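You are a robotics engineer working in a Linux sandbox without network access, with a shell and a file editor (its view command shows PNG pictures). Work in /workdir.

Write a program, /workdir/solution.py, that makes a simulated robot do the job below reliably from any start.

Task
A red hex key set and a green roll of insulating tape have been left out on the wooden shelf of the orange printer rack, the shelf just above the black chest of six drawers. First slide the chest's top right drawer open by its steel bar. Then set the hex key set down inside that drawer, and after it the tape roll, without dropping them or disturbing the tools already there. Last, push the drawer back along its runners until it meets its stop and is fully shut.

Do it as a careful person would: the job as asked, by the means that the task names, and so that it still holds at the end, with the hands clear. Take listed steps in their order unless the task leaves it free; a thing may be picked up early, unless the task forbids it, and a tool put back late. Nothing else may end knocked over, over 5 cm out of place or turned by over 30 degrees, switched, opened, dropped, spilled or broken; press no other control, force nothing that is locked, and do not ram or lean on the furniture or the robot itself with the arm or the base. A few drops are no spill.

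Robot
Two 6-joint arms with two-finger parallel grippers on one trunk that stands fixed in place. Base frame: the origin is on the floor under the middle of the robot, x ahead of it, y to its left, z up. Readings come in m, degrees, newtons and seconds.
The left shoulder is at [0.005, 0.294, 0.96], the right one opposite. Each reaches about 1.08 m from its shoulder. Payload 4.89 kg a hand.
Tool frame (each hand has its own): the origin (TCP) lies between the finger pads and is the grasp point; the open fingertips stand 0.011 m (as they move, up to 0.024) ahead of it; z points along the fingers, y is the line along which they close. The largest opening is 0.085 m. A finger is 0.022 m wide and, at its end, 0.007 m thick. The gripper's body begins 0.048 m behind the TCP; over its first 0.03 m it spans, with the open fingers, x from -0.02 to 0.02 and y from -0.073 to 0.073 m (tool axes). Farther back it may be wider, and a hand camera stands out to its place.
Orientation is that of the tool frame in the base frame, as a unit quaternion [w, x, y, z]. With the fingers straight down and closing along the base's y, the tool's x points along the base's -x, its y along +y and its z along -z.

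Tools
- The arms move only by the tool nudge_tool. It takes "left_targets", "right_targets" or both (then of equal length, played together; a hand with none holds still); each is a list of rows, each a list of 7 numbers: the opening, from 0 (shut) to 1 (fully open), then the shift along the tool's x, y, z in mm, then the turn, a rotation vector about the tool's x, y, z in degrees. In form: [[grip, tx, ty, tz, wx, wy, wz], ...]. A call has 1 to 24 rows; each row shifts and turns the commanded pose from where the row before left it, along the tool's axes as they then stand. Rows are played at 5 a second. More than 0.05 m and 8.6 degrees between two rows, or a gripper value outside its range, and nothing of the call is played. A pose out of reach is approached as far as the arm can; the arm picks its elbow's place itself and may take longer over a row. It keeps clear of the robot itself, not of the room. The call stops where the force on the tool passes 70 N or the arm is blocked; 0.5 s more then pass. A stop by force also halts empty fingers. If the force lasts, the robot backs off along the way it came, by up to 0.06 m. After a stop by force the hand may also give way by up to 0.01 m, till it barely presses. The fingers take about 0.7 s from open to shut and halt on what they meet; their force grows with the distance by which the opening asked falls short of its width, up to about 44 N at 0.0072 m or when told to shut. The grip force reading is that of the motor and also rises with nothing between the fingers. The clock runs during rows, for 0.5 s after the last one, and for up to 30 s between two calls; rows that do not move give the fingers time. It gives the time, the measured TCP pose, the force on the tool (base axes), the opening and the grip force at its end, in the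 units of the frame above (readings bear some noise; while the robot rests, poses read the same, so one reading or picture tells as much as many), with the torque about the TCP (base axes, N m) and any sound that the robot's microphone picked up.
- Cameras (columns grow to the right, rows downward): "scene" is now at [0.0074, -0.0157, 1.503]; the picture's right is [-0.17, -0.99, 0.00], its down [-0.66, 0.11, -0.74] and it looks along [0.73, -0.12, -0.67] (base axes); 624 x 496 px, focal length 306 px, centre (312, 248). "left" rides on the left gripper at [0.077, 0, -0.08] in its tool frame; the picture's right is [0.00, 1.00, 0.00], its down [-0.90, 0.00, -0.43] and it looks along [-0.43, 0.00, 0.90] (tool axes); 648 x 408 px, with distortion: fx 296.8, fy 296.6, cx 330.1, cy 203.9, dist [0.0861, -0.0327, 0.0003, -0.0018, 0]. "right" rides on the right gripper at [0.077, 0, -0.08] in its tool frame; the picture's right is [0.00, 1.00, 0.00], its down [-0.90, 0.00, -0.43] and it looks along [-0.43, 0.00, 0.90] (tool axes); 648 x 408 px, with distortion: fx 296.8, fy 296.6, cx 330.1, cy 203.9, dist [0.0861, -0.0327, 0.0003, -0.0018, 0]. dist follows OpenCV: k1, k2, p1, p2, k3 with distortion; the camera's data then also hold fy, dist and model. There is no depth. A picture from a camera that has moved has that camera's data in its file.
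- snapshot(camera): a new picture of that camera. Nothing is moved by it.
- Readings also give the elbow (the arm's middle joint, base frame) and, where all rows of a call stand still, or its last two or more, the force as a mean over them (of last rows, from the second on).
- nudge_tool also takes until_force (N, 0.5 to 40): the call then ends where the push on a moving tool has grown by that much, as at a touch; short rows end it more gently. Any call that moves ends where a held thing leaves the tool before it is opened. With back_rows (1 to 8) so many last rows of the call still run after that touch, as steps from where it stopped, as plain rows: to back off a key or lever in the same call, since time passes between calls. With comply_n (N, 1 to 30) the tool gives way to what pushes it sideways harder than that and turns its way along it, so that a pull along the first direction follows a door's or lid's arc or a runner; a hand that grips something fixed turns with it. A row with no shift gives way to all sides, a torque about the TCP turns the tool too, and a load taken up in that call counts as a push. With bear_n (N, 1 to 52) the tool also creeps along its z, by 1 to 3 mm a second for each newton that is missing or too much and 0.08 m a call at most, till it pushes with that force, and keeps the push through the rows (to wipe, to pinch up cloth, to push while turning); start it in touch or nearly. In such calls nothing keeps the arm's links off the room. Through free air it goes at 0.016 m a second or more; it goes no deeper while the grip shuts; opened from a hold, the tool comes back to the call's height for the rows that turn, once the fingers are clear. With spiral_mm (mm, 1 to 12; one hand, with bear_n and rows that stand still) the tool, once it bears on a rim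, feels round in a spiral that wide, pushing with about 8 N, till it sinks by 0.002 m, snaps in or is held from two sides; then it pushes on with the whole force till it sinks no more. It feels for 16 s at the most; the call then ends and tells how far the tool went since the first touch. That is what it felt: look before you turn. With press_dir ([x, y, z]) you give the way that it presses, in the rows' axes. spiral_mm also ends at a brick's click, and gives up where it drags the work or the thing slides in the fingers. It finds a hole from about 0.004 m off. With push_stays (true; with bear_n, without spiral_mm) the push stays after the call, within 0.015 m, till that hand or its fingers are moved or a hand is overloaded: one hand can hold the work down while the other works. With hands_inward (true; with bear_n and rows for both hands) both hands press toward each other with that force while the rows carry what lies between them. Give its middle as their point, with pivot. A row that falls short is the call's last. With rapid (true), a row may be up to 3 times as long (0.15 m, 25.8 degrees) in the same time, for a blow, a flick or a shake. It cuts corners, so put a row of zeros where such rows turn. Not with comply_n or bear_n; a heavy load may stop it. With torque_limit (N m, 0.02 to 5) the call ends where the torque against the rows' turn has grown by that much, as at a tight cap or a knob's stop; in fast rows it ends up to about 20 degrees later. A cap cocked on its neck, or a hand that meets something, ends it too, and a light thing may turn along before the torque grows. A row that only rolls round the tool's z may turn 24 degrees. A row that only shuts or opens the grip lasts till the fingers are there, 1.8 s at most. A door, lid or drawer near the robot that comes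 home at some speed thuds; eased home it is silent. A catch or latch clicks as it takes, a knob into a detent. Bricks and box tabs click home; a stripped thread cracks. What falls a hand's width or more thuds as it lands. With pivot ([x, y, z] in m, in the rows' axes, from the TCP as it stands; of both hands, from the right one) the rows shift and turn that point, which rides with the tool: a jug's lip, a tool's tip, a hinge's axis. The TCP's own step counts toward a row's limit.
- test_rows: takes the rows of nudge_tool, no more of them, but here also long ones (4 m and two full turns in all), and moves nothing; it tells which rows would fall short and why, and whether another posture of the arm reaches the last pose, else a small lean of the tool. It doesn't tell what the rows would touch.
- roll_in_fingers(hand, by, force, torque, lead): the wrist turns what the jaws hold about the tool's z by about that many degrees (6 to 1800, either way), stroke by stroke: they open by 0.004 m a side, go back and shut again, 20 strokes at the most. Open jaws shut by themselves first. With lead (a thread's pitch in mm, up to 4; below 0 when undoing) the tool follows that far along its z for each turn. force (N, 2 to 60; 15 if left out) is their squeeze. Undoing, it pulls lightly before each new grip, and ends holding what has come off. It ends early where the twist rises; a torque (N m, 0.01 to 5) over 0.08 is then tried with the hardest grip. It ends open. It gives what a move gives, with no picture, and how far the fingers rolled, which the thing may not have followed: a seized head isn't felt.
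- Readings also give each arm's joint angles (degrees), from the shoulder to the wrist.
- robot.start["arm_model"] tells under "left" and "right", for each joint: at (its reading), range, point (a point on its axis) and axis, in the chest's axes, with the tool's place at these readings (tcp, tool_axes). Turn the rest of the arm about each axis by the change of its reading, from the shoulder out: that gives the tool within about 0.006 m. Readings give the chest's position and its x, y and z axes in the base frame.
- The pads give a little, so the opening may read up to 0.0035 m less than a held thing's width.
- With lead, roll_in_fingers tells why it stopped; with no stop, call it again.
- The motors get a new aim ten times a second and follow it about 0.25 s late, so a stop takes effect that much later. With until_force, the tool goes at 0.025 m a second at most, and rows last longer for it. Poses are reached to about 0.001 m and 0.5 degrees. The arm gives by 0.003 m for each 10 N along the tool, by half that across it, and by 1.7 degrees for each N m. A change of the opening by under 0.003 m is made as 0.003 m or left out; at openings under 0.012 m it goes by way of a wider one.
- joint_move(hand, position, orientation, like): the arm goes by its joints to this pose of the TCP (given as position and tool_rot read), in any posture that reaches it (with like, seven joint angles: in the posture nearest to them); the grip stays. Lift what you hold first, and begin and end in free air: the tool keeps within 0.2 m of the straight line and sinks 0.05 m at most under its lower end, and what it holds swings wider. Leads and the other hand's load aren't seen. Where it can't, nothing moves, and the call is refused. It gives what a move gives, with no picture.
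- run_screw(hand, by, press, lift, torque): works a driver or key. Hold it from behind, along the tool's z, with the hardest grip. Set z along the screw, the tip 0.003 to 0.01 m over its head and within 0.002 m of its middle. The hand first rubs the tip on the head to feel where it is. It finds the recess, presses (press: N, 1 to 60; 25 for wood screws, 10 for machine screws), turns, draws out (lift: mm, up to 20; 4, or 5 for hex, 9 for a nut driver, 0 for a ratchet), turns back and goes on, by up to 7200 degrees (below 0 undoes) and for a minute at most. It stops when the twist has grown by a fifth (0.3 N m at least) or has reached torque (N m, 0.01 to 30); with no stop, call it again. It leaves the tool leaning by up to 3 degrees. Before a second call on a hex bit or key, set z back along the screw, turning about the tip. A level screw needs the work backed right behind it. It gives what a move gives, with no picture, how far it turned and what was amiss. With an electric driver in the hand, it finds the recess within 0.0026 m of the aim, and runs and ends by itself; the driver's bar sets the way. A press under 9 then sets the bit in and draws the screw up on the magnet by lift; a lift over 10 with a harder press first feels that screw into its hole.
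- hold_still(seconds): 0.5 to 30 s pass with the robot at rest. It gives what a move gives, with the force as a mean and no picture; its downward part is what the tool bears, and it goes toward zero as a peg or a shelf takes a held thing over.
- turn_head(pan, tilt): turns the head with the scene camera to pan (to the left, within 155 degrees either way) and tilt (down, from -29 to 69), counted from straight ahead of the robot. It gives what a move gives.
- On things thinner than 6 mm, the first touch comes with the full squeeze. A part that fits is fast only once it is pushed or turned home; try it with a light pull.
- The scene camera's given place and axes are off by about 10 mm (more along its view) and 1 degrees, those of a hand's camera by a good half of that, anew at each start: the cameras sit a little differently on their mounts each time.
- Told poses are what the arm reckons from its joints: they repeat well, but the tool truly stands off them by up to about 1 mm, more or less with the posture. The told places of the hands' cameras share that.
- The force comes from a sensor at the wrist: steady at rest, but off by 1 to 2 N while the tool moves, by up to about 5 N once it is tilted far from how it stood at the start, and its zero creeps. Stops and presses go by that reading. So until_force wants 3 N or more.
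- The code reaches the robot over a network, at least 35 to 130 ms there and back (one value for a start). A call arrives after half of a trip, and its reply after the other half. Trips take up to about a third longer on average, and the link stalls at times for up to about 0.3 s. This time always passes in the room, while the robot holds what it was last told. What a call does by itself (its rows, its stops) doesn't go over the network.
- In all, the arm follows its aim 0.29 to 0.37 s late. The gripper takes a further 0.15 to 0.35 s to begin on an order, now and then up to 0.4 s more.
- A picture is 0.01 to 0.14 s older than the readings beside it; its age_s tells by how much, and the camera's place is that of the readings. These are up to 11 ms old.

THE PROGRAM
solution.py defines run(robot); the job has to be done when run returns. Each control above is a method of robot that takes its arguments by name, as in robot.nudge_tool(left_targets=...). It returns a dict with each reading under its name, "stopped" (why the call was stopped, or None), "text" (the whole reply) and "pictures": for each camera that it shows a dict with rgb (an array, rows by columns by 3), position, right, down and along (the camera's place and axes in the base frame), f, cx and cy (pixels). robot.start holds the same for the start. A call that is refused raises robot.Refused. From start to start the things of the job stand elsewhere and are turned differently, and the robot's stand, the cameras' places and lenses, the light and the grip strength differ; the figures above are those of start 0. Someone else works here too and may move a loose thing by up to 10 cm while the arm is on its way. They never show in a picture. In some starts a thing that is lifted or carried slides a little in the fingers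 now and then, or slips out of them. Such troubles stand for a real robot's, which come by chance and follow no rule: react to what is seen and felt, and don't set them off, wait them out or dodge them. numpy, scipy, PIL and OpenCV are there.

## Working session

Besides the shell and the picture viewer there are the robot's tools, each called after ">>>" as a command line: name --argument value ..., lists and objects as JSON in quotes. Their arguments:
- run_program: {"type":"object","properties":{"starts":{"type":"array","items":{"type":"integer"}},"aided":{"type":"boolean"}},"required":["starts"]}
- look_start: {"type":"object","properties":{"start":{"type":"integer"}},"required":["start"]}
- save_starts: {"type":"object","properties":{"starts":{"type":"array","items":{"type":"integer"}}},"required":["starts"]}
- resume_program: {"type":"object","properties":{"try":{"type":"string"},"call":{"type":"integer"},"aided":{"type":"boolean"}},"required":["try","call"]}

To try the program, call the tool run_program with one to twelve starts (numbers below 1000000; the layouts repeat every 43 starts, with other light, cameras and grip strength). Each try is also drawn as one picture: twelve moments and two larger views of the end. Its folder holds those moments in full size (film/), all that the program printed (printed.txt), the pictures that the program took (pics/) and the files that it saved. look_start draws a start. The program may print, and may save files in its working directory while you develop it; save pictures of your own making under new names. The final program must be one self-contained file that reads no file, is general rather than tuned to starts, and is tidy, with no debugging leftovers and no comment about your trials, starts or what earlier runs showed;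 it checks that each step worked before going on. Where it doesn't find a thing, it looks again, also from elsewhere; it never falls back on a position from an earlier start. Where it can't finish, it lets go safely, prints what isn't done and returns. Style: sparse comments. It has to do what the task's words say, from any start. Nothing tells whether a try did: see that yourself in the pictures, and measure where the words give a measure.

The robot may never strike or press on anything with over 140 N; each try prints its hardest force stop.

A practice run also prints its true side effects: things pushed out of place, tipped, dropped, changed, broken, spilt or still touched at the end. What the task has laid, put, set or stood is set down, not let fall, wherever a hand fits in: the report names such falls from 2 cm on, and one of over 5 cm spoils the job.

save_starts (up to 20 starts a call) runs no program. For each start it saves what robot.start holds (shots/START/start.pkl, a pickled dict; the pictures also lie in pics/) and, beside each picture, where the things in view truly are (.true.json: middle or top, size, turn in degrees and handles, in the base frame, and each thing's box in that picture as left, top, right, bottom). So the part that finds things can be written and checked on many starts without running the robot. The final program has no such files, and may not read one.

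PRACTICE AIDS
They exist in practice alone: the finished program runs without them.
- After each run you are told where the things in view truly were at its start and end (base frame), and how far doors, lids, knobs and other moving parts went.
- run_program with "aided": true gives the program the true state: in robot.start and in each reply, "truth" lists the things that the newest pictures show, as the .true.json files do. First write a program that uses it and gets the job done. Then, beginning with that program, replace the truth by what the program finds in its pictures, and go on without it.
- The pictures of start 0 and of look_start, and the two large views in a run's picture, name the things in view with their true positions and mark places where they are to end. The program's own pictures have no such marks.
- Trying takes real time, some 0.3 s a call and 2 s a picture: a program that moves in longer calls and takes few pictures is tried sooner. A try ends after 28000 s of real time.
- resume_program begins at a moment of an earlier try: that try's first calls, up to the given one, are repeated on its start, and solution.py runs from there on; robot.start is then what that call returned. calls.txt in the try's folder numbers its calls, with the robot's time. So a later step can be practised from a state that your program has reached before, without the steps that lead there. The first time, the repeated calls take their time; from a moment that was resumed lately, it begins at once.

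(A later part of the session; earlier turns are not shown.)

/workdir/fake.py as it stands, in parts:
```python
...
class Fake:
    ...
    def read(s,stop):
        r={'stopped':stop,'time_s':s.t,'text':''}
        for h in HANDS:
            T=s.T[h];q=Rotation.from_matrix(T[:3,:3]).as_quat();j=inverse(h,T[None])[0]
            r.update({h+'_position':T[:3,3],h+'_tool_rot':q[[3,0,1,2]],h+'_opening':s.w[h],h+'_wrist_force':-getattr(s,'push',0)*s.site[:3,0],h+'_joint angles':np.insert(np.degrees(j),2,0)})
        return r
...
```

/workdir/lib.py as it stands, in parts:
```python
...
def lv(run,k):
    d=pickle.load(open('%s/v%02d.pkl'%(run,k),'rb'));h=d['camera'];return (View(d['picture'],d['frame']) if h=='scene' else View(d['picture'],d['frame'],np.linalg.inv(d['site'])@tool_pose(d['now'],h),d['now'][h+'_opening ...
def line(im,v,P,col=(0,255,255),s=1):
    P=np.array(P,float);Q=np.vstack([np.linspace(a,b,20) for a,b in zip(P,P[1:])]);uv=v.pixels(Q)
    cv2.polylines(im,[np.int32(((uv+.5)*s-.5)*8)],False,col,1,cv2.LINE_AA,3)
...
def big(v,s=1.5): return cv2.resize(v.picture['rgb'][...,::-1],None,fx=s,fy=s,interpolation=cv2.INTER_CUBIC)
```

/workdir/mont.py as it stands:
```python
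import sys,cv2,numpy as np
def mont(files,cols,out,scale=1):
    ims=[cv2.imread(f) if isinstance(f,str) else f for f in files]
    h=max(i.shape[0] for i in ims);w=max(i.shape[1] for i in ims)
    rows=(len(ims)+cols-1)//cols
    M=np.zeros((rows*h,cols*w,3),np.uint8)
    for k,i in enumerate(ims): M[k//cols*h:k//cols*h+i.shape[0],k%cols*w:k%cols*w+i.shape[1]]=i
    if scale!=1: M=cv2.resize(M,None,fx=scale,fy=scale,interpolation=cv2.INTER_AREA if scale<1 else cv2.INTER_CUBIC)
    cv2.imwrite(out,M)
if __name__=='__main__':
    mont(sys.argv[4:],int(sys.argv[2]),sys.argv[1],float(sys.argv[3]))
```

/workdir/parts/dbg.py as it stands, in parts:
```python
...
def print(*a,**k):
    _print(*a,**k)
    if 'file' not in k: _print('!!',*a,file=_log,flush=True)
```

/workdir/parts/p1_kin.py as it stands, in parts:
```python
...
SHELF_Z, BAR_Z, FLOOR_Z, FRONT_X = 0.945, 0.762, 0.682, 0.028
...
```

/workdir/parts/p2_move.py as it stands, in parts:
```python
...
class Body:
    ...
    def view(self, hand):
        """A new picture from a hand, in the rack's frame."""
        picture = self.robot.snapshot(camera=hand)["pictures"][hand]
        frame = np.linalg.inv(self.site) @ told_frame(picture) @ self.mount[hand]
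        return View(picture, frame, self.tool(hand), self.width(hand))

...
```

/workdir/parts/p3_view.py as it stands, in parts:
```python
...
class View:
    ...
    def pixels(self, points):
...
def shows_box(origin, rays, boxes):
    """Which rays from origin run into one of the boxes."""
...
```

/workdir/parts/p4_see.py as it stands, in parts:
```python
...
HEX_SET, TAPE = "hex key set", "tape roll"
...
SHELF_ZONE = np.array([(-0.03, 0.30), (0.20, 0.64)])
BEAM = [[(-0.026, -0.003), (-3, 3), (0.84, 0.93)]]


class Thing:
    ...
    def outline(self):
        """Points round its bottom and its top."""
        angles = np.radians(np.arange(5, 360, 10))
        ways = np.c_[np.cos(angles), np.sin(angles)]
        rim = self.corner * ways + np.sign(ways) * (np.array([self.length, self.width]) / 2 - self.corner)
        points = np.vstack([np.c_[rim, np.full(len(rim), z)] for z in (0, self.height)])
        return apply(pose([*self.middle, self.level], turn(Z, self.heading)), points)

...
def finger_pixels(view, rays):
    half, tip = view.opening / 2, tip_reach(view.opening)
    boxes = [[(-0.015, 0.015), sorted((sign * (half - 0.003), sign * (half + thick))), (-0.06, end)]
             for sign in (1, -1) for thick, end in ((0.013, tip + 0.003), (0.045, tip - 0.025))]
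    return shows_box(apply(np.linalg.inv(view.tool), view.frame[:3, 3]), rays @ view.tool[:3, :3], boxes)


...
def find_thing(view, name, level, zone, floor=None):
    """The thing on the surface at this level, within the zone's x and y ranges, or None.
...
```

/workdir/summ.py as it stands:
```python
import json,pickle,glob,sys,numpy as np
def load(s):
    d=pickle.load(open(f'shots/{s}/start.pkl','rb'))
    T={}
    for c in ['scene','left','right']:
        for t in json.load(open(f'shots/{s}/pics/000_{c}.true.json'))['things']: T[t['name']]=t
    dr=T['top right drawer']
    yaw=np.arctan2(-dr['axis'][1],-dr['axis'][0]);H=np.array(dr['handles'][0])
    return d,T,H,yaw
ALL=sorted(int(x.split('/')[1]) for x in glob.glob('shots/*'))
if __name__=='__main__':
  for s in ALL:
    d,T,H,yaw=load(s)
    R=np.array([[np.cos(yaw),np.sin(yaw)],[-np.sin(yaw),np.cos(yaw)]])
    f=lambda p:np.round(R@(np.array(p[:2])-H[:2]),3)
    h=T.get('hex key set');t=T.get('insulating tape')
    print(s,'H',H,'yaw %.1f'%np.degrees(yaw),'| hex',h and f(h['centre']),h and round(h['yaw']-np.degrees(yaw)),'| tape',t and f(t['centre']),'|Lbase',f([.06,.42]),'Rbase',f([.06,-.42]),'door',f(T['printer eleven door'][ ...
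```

```bash
cd /workdir && grep -n -v '^  t' runs/010_start22/log.txt | cut -c1-200; echo; grep -n -v '^  t' runs/010_start39/log.txt | cut -c1-200; cat views.py lib.py; ls runs/010_start22
```

```text
1:calibrate (array([-0.0006, -0.0012,  0.0059]), np.float64(0.555520236492157))
2:calibrate (array([-0.0059, -0.005 ,  0.0059]), np.float64(0.5236368775367737))
3:find_rack (np.float64(181.63904706302748), np.float64(90.84178888210381))
5:view 1 left site [0.9984 0.0878] 44.6 out 0.0000
6:refine_rack (array([0.0033, 0.0012]), np.float64(-0.5189971615187186))
7:find_bar (array([ 0.0024, -0.0002]), np.float64(11.367774491412092))
27:view 2 left site [0.9984 0.0894] 44.08 out 0.3102
28:find_bar (array([ 0.3103, -0.0046]), np.float64(11.121501964847022))
31:view 3 left site [0.9984 0.0894] 44.08 out 0.3102
33:view 4 left site [0.9984 0.0894] 44.08 out 0.3102
34:find_thing hex [0.0215 0.4548] h146.7 mis 1.2
35:find_thing tap [0.0584 0.3194] h0.0 mis 0.5
36:plan_transfer (('left', np.float64(326.73134547727375), array([12,  0,  0]), np.float64(0.066), array([ -0.1372,   0.07  , 150.    ])), np.float64(0.07345296752530749))
39:view 5 left site [0.9984 0.0894] 44.08 out 0.3102
40:find_thing hex [0.0234 0.4573] h144.7 mis 0.5
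41:find_thing tap None
43:view 6 left site [0.9984 0.0894] 44.08 out 0.3102
44:find_thing hex None
45:find_thing tap None
47:!! the hex key set is no longer where it was seen
49:view 7 left site [0.9984 0.0894] 44.08 out 0.3102
50:find_thing hex [0.0641 0.4914] h145.4 mis 2.4
51:find_thing tap [0.0585 0.3192] h0.0 mis 0.6
52:plan_transfer (('left', np.float64(325.4208342085626), array([12.,  9.,  0.]), np.float64(0.066), array([ -0.1522,   0.055 , 150.    ])), np.float64(0.06369478528191269))
54:view 8 left site [0.9984 0.0894] 44.08 out 0.3102
55:find_thing hex [0.0647 0.4927] h145.8 mis 1.1
56:find_thing tap [0.0597 0.3216] h0.0 mis 2.3
58:view 9 left site [0.9984 0.0894] 44.08 out 0.3102
59:find_thing hex [0.0646 0.493 ] h145.2 mis 1.1
60:find_thing tap None
62:view 10 left site [0.9984 0.0894] 44.08 out 0.3102
63:find_thing hex [0.0628 0.493 ] h145.7 mis 1.1
64:find_thing tap None
73:view 11 left site [0.9984 0.0894] 44.08 out 0.3102
74:find_thing hex [-0.1526  0.0527] h147.4 mis 1.0
76:view 12 left site [0.9984 0.0894] 44.08 out 0.3102
77:find_thing tap [0.0584 0.3192] h0.0 mis 0.6
78:find_thing hex None
79:plan_transfer (('left', np.int64(240), array([-12,   0,   0]), np.float64(0.085), array([-0.1222,  0.115 , 30.    ])), np.float64(0.06880608959484075))
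81:view 13 left site [0.9984 0.0894] 44.08 out 0.3102
82:find_thing tap [0.0594 0.3192] h0.0 mis 0.5
83:find_thing hex None
85:view 14 left site [0.9984 0.0894] 44.08 out 0.3102
86:find_thing tap [0.0593 0.32  ] h0.0 mis 0.5
87:find_thing hex None
89:view 15 left site [0.9984 0.0894] 44.08 out 0.3102
90:find_thing tap [0.0587 0.3211] h0.0 mis 0.8
91:find_thing hex None
100:view 16 left site [0.9984 0.0894] 44.08 out 0.3102
101:find_thing tap [-0.1169  0.1167] h0.0 mis 0.8
103:view 17 left site [0.9984 0.0894] 44.08 out 0.3102
104:find_bar (array([ 0.3103, -0.0045]), np.float64(11.169347221068172))

1:calibrate (array([-0.0034, -0.0025,  0.0037]), np.float64(0.6537508964538574))
2:calibrate (array([-0.0018, -0.0042,  0.0015]), np.float64(0.45675501227378845))
3:find_rack (np.float64(178.59589686336147), np.float64(79.92959284129914))
5:view 1 right site [ 0.8234 -0.2444] 0.46 out 0.0000
6:refine_rack (array([-0.0051, -0.0038]), np.float64(-0.21804756826293523))
7:find_bar (array([0.001 , 0.0008]), np.float64(11.418915607662711))
25:view 2 right site [ 0.8196 -0.2482] 0.24 out 0.3051
26:find_bar (array([0.3086, 0.0029]), np.float64(11.807578886327379))
28:view 3 right site [ 0.8196 -0.2482] 0.24 out 0.3051
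30:view 4 left site [ 0.8196 -0.2482] 0.24 out 0.3051
31:find_thing hex [0.0751 0.4502] h74.1 mis 0.6
32:find_thing tap [0.0826 0.316 ] h0.0 mis 0.8
33:plan_transfer (('left', np.float64(74.07079821506176), array([ 0., -9.,  0.]), np.float64(0.066), array([ -0.1621,   0.145 , 210.    ])), np.float64(0.09303647456141122))
38:view 5 left site [ 0.8196 -0.2482] 0.24 out 0.3051
39:find_thing hex [0.0784 0.451 ] h74.8 mis 0.6
40:find_thing tap [0.0858 0.3179] h0.0 mis 2.3
42:view 6 left site [ 0.8196 -0.2482] 0.24 out 0.3051
43:find_thing hex [0.0783 0.4505] h74.9 mis 0.8
44:find_thing tap None
47:plan_transfer (('left', np.float64(74.89329810587618), array([ 0., -9.,  0.]), np.float64(0.066), array([ -0.1621,   0.145 , 210.    ])), np.float64(0.09554848636409954))
49:view 7 left site [ 0.8196 -0.2482] 0.24 out 0.3051
50:find_thing hex None
51:find_thing tap [0.086  0.3178] h0.0 mis 2.3
53:!! the hex key set is no longer where it was seen
55:view 8 left site [ 0.8196 -0.2482] 0.24 out 0.3051
56:find_thing hex None
57:find_thing tap [0.0836 0.3174] h0.0 mis 0.6
59:view 9 left site [ 0.8196 -0.2482] 0.24 out 0.3051
60:find_thing hex [-0.0131  0.4374] h30.0 mis 3.4
61:find_thing tap [0.0831 0.3176] h0.0 mis 0.6
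62:plan_transfer (('left', np.float64(29.981177864021372), array([0, 0, 0]), np.float64(0.066), array([-0.1621,  0.16  , 60.    ])), np.float64(0.10481516479750616))
64:view 10 left site [ 0.8196 -0.2482] 0.24 out 0.3051
65:find_thing hex [0.0302 0.4214] h75.1 mis 0.7
66:find_thing tap [0.0847 0.3173] h0.0 mis 0.4
68:plan_transfer (('left', np.float64(75.07344044359559), array([0, 0, 0]), np.float64(0.066), array([-0.1621,  0.16  , 60.    ])), np.float64(0.10597635886468146))
70:view 11 left site [ 0.8196 -0.2482] 0.24 out 0.3051
71:find_thing hex [0.0308 0.4211] h74.8 mis 0.7
72:find_thing tap [0.0846 0.3174] h0.0 mis 0.5
74:view 12 left site [ 0.8196 -0.2482] 0.24 out 0.3051
75:find_thing hex [0.0312 0.4206] h74.8 mis 0.7
76:find_thing tap [0.0846 0.3174] h0.0 mis 0.7
78:view 13 left site [ 0.8196 -0.2482] 0.24 out 0.3051
79:find_thing hex [0.0318 0.4216] h73.8 mis 0.8
80:find_thing tap [0.0839 0.3169] h0.0 mis 2.8
90:view 14 left site [ 0.8196 -0.2482] 0.24 out 0.3051
91:find_thing hex [-0.1648  0.1595] h60.4 mis 1.4
94:view 15 left site [ 0.8196 -0.2482] 0.24 out 0.3051
95:find_thing tap [0.0822 0.3159] h0.0 mis 0.7
96:find_thing hex None
97:plan_transfer (('left', np.int64(315), array([-12,   0,   0]), np.float64(0.085), array([ -0.1471,   0.055 , 270.    ])), np.float64(0.10049916707682083))
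99:view 16 left site [ 0.8196 -0.2482] 0.24 out 0.3051
100:find_thing tap [0.0843 0.3142] h0.0 mis 0.3
101:find_thing hex None
103:view 17 left site [ 0.8196 -0.2482] 0.24 out 0.3051
104:find_thing tap [0.0836 0.3151] h0.0 mis 0.3
105:find_thing hex None
107:view 18 left site [ 0.8196 -0.2482] 0.24 out 0.3051
108:find_thing tap [0.0828 0.3158] h0.0 mis 0.4
109:find_thing hex None
118:view 19 left site [ 0.8196 -0.2482] 0.24 out 0.3051
119:find_thing tap [-0.1486  0.0534] h0.0 mis 0.5
122:view 20 right site [ 0.8196 -0.2482] 0.24 out 0.3051
123:find_bar (array([0.3086, 0.0027]), np.float64(11.925120787553965))
import sys,pickle,glob
from mont import mont
d=sys.argv[1];ks=sys.argv[4:] or [f[-6:-4] for f in sorted(glob.glob(d+'/v*.pkl'))]
mont([pickle.load(open('%s/v%02d.pkl'%(d,int(k)),'rb'))['picture']['rgb'][...,::-1] for k in ks],int(sys.argv[2]),'v/a.png',float(sys.argv[3]))
import pickle,glob,json,os,sys
for f in ('p0_head','p1_kin','p3_view','p2_move','p4_see','p5_plan','p6_task'):
    if os.path.exists(f'/workdir/parts/{f}.py'): exec(open(f'/workdir/parts/{f}.py').read())
from mont import mont
np.set_printoptions(suppress=True,precision=4,linewidth=200)
def lv(run,k):
    d=pickle.load(open('%s/v%02d.pkl'%(run,k),'rb'));h=d['camera'];return (View(d['picture'],d['frame']) if h=='scene' else View(d['picture'],d['frame'],np.linalg.inv(d['site'])@tool_pose(d['now'],h),d['now'][h+'_opening'])),d
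def line(im,v,P,col=(0,255,255),s=1):
    P=np.array(P,float);Q=np.vstack([np.linspace(a,b,20) for a,b in zip(P,P[1:])]);uv=v.pixels(Q)
    cv2.polylines(im,[np.int32(((uv+.5)*s-.5)*8)],False,col,1,cv2.LINE_AA,3)
def rect(x0,x1,y0,y1,z): return [(x0,y0,z),(x1,y0,z),(x1,y1,z),(x0,y1,z),(x0,y0,z)]
def big(v,s=1.5): return cv2.resize(v.picture['rgb'][...,::-1],None,fx=s,fy=s,interpolation=cv2.INTER_CUBIC)
calls.txt
film
film.png
log.txt
pics
printed.txt
solution.py
v01.pkl
v02.pkl
v03.pkl
v04.pkl
v05.pkl
v06.pkl
v07.pkl
v08.pkl
v09.pkl
v10.pkl
v11.pkl
v12.pkl
v13.pkl
v14.pkl
v15.pkl
v16.pkl
v17.pkl
```

```bash
cd /workdir && python3 views.py runs/010_start39 3 0.8 5 6 7 8 9 10 && cp v/a.png v/b.png && python3 views.py runs/010_start22 3 0.8 4 5 6 7 8 9; sed -n 40,66p runs/010_start39/log.txt | cut -c1-220
```

```text
find_thing tap [0.0858 0.3179] h0.0 mis 2.3
  t 75.5 l 3 [0.0688 0.4536 1.0262] F [-0.4 -0.4  0.3] w 0.0664 [ 5 48 42 98 89 80]  
view 6 left site [ 0.8196 -0.2482] 0.24 out 0.3051
find_thing hex [0.0783 0.4505] h74.9 mis 0.8
find_thing tap None
  t 78.9 l 9 [0.0722 0.4524 0.9953] F [-0.8  0.2  1.9] w 0.0664 [  5  49  44 102  89  80] {'until_force': 5} stopped in row 7 (left hand): the force on the tool changed by as much as was asked; the commanded pose now li
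  t 80.6 l 5 [0.0598 0.4559 1.0756] F [-0.6 -0.1 -0.3] w 0.0664 [ 5 46 38 93 88 80]  
plan_transfer (('left', np.float64(74.89329810587618), array([ 0., -9.,  0.]), np.float64(0.066), array([ -0.1621,   0.145 , 210.    ])), np.float64(0.09554848636409954))
  t 84.0 l 1 [0.061  0.4547 1.0753] F [-0.6  0.1 -0.1] w 0.0664 [ 5 47 36 92 88 80]  
view 7 left site [ 0.8196 -0.2482] 0.24 out 0.3051
find_thing hex None
find_thing tap [0.086  0.3178] h0.0 mis 2.3
  t 86.1 l 1 [0.061  0.4557 1.0752] F [-0.2 -0.3  0.2] w 0.0664 [ 5 47 36 92 89 80]  
!! the hex key set is no longer where it was seen
  t 89.1 l 11 [0.0432 0.4317 1.178 ] F [-0.6 -0.6 -0.1] w 0.0664 [  5  44  29  86  84 156]  
view 8 left site [ 0.8196 -0.2482] 0.24 out 0.3051
find_thing hex None
find_thing tap [0.0836 0.3174] h0.0 mis 0.6
  t 91.8 l 3 [0.0435 0.5046 1.2113] F [-0.5 -1.3  0.5] w 0.0664 [ -5  38  35  86  67 150]  
view 9 left site [ 0.8196 -0.2482] 0.24 out 0.3051
find_thing hex [-0.0131  0.4374] h30.0 mis 3.4
find_thing tap [0.0831 0.3176] h0.0 mis 0.6
plan_transfer (('left', np.float64(29.981177864021372), array([0, 0, 0]), np.float64(0.066), array([-0.1621,  0.16  , 60.    ])), np.float64(0.10481516479750616))
  t 98.5 l 19 [-0.0136  0.437   1.0716] F [-0.5  0.3  0.2] w 0.0664 [ 7 41 44 85 90 37]  
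view 10 left site [ 0.8196 -0.2482] 0.24 out 0.3051
find_thing hex [0.0302 0.4214] h75.1 mis 0.7
find_thing tap [0.0847 0.3173] h0.0 mis 0.4
```

View /workdir/v/b.png

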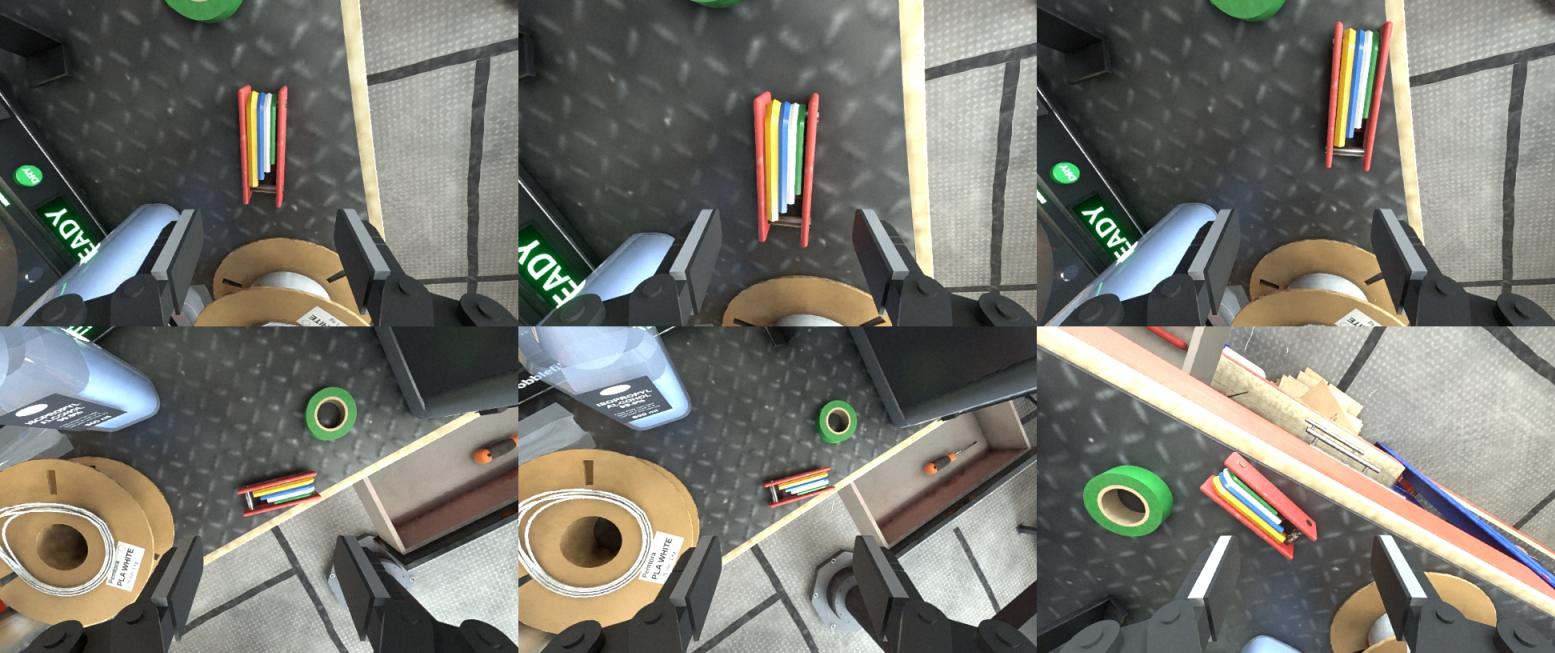

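View /workdir/v/a.png

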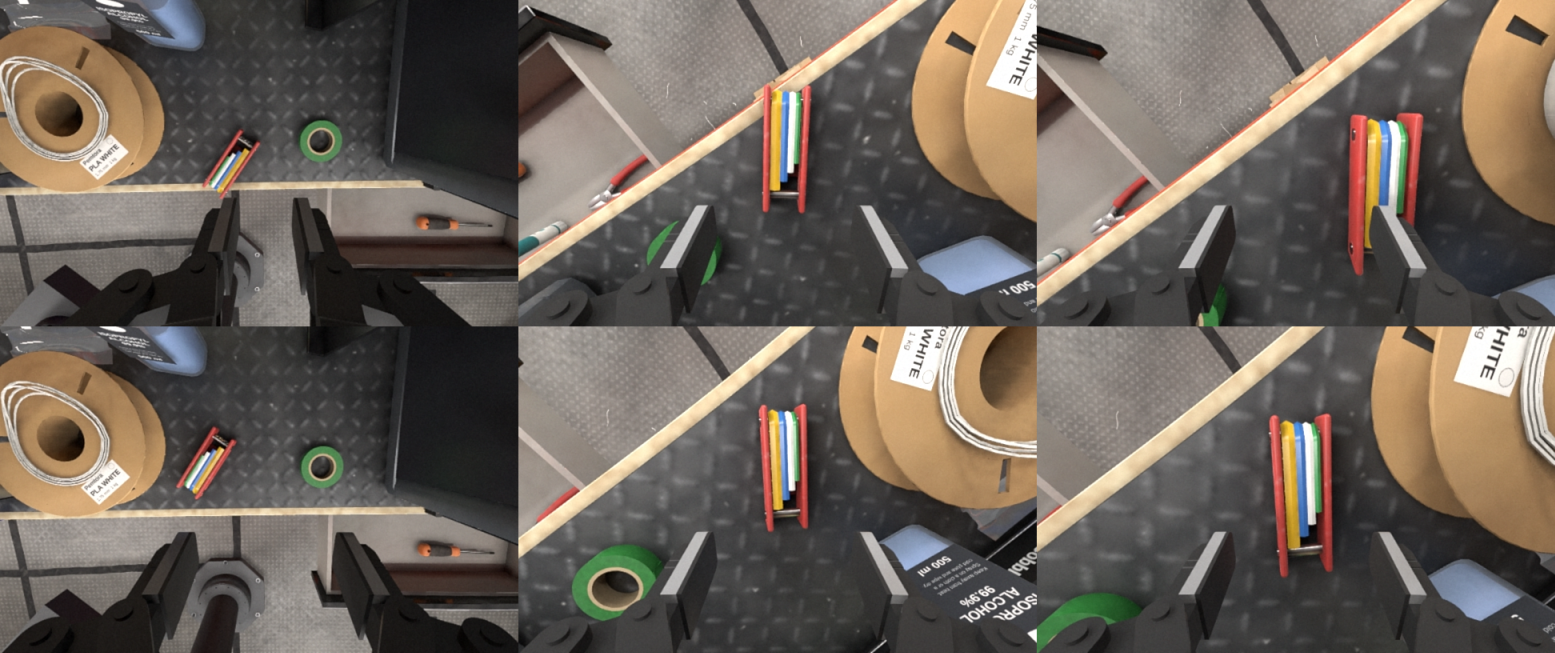

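```bash
cd /workdir && cat t_thing.py mont.py && cat > t_mask.py <<'E'
from lib import *
def masks(view,name,level,zone):
    rays, origin = view.rays(), view.frame[:3, 3]
    ground = origin[:2] + rays[..., :2] * ((level + 0.014 - origin[2]) / np.minimum(rays[..., 2:], -1e-3))
    inside = ((ground > zone[:, 0] - 0.06) & (ground < zone[:, 1] + 0.06)).all(-1)
    hidden = finger_pixels(view, rays) | shows_box(origin, rays, BEAM) | ~inside
    hidden[[0, -1]] = hidden[:, [0, -1]] = True
    rgb = cv2.GaussianBlur(view.rgb, (0, 0), 0.8)
    grey = np.median(rgb[~hidden], 0) + 5
    r, g, b = (rgb * np.clip(grey.mean() / grey, 0.8, 1.25)).transpose(2, 0, 1)
    coloured = r - np.maximum(g, b) - np.abs(g - b) > 0.22 * (r + 25)
    return hidden,coloured
ims=[]
for run,k in [('runs/010_start39',7),('runs/010_start39',8),('runs/010_start39',9),('runs/010_start22',6)]:
    v,d=lv(run,k);h,c=masks(v,HEX_SET,SHELF_Z,SHELF_ZONE)
    im=v.picture['rgb'][...,::-1].copy();im[h]//=2;im[c&~h]=(255,0,255);im[c&h]=(120,0,120);ims.append(im)
mont(ims,2,'v/a.png',1.2)
E
python3 t_mask.py
```

```text
from lib import *
from summ import load,ALL
import time
cal=pickle.load(open('cal.pkl','rb'))
for s in ALL:
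    d,T,H,yaw=load(s);true=site_at(H[0],H[1],np.degrees(yaw));I=np.linalg.inv(true);c='left';p=d['pictures'][c]
    v=View(p,I@told_frame(p)@cal[s,c],I@tool_pose(d,c));o=''
    for n,tn in ((HEX_SET,'hex key set'),(TAPE,'insulating tape')):
        t0=time.time();t=find_thing(v,n,SHELF_Z,SHELF_ZONE)
        if t: o+=' | %s err %s dh %.1f mis %.1f %s'%(n[:3],((t.middle-apply(I,np.array(T[tn]['centre']))[:2])*1000).round(1),0 if t.round else (t.heading+np.degrees(yaw)-T[tn]['yaw']+90)%180-90,t.misfit*1000,'S' if t.sure else '')
    if o: print(s,o)
v,d=lv('runs/007_start0',9)
for n in SIZES: t0=time.time();t=find_thing(v,n,SHELF_Z,SHELF_ZONE);print(vars(t),time.time()-t0)
ims=[]
for k in (6,7,8):
    v,d=lv('runs/007_start0',k);f=Floor(v,.3096);ims.append(cv2.resize(np.dstack([np.uint8(f.room*2500)]*2+[np.uint8(f.room==0)*255]),None,fx=3,fy=3,interpolation=0))
    print([(t.misfit,t.middle) if t else None for t in [find_thing(v,n,FLOOR_Z,np.array([(-.25,0.1),(-.24,.24)])) for n in SIZES]])
mont(ims,3,'v/a.png')
import sys,cv2,numpy as np
def mont(files,cols,out,scale=1):
    ims=[cv2.imread(f) if isinstance(f,str) else f for f in files]
    h=max(i.shape[0] for i in ims);w=max(i.shape[1] for i in ims)
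    rows=(len(ims)+cols-1)//cols
    M=np.zeros((rows*h,cols*w,3),np.uint8)
    for k,i in enumerate(ims): M[k//cols*h:k//cols*h+i.shape[0],k%cols*w:k%cols*w+i.shape[1]]=i
    if scale!=1: M=cv2.resize(M,None,fx=scale,fy=scale,interpolation=cv2.INTER_AREA if scale<1 else cv2.INTER_CUBIC)
    cv2.imwrite(out,M)
if __name__=='__main__':
    mont(sys.argv[4:],int(sys.argv[2]),sys.argv[1],float(sys.argv[3]))
```

View /workdir/v/a.png

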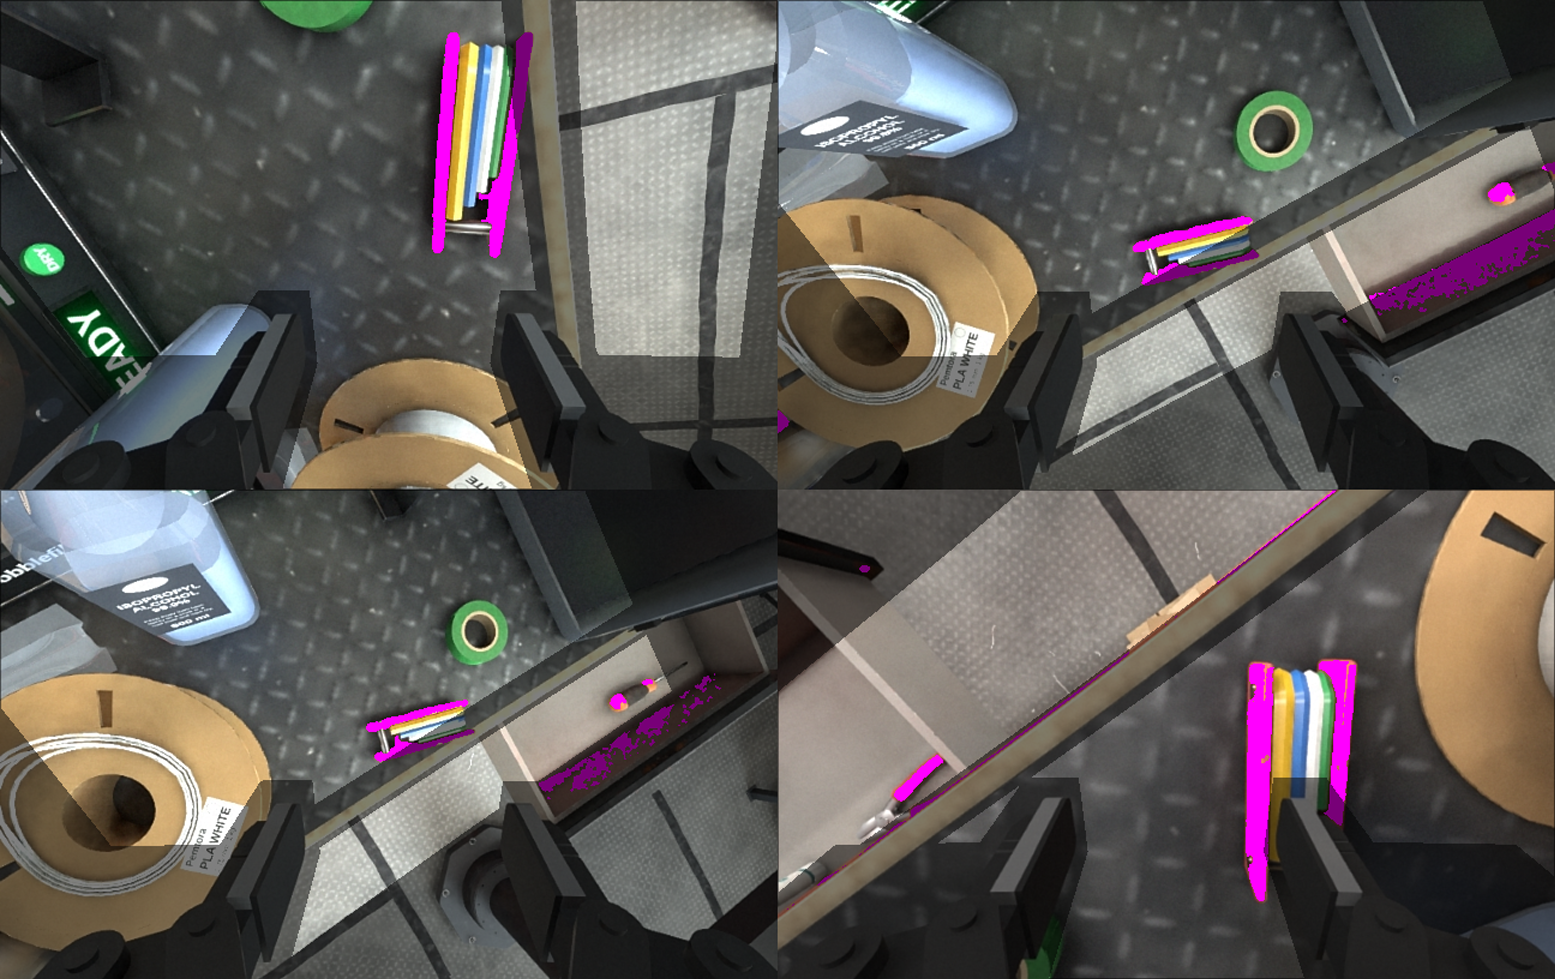

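```bash
cd /workdir && cat > t.py <<'E'
from lib import *
ims=[]
for run,k in [('runs/010_start39',7),('runs/010_start39',10),('runs/010_start22',5),('runs/010_start22',6)]:
    v,d=lv(run,k);im=big(v,1.2)
    for x,c in ((-0.03,(255,0,0)),(-0.02,(0,255,255)),(-0.01,(0,0,255)),(0,(0,255,0))):
        line(im,v,[(x,0.2,SHELF_Z),(x,.4,SHELF_Z),(x,0.6,SHELF_Z)],c,1.2)
    ims.append(im)
mont(ims,2,'v/a.png',1)
E
python3 t.py
```

```text
(no output)
```

View /workdir/v/a.png

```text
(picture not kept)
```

```bash
cd /workdir && python3 - <<'E'
import re
p='parts/p4_see.py';s=open(p).read()
s=s.replace('''    hidden = finger_pixels(view, rays) | shows_box(origin, rays, BEAM) | ~inside
''','''    beam = shows_box(origin, rays, BEAM) & ~shows_box(origin, rays, SHELF)
    hidden = finger_pixels(view, rays) | beam | ~inside
''')
s=s.replace('''BEAM = [[(-0.026, -0.003), (-3, 3), (0.84, 0.93)]]
''','''BEAM = [[(-0.028, -0.003), (-3, 3), (0.84, 0.93)]]
SHELF = [[(-0.004, 1), (-3, 3), (SHELF_Z - 0.001, SHELF_Z)]]
''')
open(p,'w').write(s)
E
cat > t_all.py <<'E'
# re-run the detector on all saved views and compare with the logs
from lib import *
import re
for run in sorted(sum([glob.glob('runs/%s_start*'%a) for a in sys.argv[1:]],[])):
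    L=open(run+'/log.txt').read().split('\n');k=None;o=[]
    for i,l in enumerate(L):
        if l.startswith('view'): k=int(l.split()[1])
        if l.startswith('find_thing') and (L[i+1].startswith('find_thing') or L[i-1].startswith('find_thing')):
            n=HEX_SET if ' hex' in l else TAPE
            v,d=lv(run,k);t=find_thing(v,n,SHELF_Z,SHELF_ZONE)
            old=None if 'None' in l else np.array(re.search(r'\[(.*)\]',l)[1].split(),float)
            if (t is None)!=(old is None) or (t is not None and np.linalg.norm(t.middle-old)>0.001):
                print(run,k,l[11:],'->',(t.middle,round(t.heading,1),round(t.misfit*1000,1)) if t else None)
E
python3 t_all.py 008 009 010
```

```text
runs/008_start0 9 hex None -> (array([0.0247, 0.3156]), np.float64(7.6), np.float64(3.2))
runs/008_start0 10 hex [-0.0056  0.3086] h-194.8 mis 5.9 -> None
runs/009_start1 4 hex [0.0535 0.4415] h179.8 mis 0.5 -> (array([0.055 , 0.4418]), np.float64(179.6), np.float64(0.9))
runs/009_start1 12 hex None -> (array([0.0208, 0.3052]), np.float64(-0.2), np.float64(3.9))
runs/009_start3 5 hex [0.034  0.4349] h155.9 mis 1.0 -> (array([0.0349, 0.4369]), np.float64(152.6), np.float64(0.6))
runs/010_start18 4 hex None -> (array([0.0407, 0.4295]), np.float64(132.2), np.float64(1.0))
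runs/010_start18 6 hex [0.0439 0.4304] h132.5 mis 0.6 -> (array([0.0449, 0.4291]), np.float64(132.5), np.float64(2.2))
runs/010_start22 4 hex [0.0215 0.4548] h146.7 mis 1.2 -> (array([0.0235, 0.4551]), np.float64(144.5), np.float64(1.9))
runs/010_start22 12 hex None -> (array([-0.0243,  0.2377]), np.float64(67.8), np.float64(3.5))
runs/010_start22 15 tap [0.0587 0.3211] h0.0 mis 0.8 -> (array([0.0601, 0.3211]), 0.0, np.float64(0.7))
runs/010_start28 4 hex [0.051  0.4595] h167.9 mis 1.8 -> (array([0.05  , 0.4587]), np.float64(169.2), np.float64(0.6))
runs/010_start39 7 hex None -> (array([0.0318, 0.4217]), np.float64(74.4), np.float64(0.7))
runs/010_start39 8 hex None -> (array([0.0282, 0.4212]), np.float64(73.8), np.float64(0.7))
runs/010_start39 9 hex [-0.0131  0.4374] h30.0 mis 3.4 -> (array([0.0289, 0.4221]), np.float64(75.1), np.float64(1.2))
runs/010_start39 16 hex None -> (array([0.0274, 0.3137]), np.float64(9.4), np.float64(3.5))
```

```bash
cd /workdir && cat > t_mask.py <<'E'
from lib import *
def masks(view,name,level,zone):
    rays, origin = view.rays(), view.frame[:3, 3]
    ground = origin[:2] + rays[..., :2] * ((level + 0.014 - origin[2]) / np.minimum(rays[..., 2:], -1e-3))
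    inside = ((ground > zone[:, 0] - 0.06) & (ground < zone[:, 1] + 0.06)).all(-1)
    beam = shows_box(origin, rays, BEAM) & ~shows_box(origin, rays, SHELF)
    hidden = finger_pixels(view, rays) | beam | ~inside
    hidden[[0, -1]] = hidden[:, [0, -1]] = True
    rgb = cv2.GaussianBlur(view.rgb, (0, 0), 0.8)
    grey = np.median(rgb[~hidden], 0) + 5
    r, g, b = (rgb * np.clip(grey.mean() / grey, 0.8, 1.25)).transpose(2, 0, 1)
    coloured = r - np.maximum(g, b) - np.abs(g - b) > 0.22 * (r + 25)
    return hidden,coloured
ims=[]
for a in sys.argv[1:]:
    run,k=a.split(':');run='runs/'+run;k=int(k)
    v,d=lv(run,k);h,c=masks(v,HEX_SET,SHELF_Z,SHELF_ZONE)
    im=v.picture['rgb'][...,::-1].copy();im[h]//=2;im[c&~h]=(255,0,255);im[c&h]=(120,0,120)
    t=find_thing(v,HEX_SET,SHELF_Z,SHELF_ZONE)
    if t: cv2.polylines(im,[cv2.convexHull(np.int32(v.pixels(t.outline())))],True,(0,255,255),1)
    ims.append(im)
mont(ims,3,'v/a.png',0.85)
E
python3 t_mask.py 008_start0:9 009_start1:12 010_start22:12 010_start39:16 010_start18:6 010_start22:4
```

```text
(no output)
```

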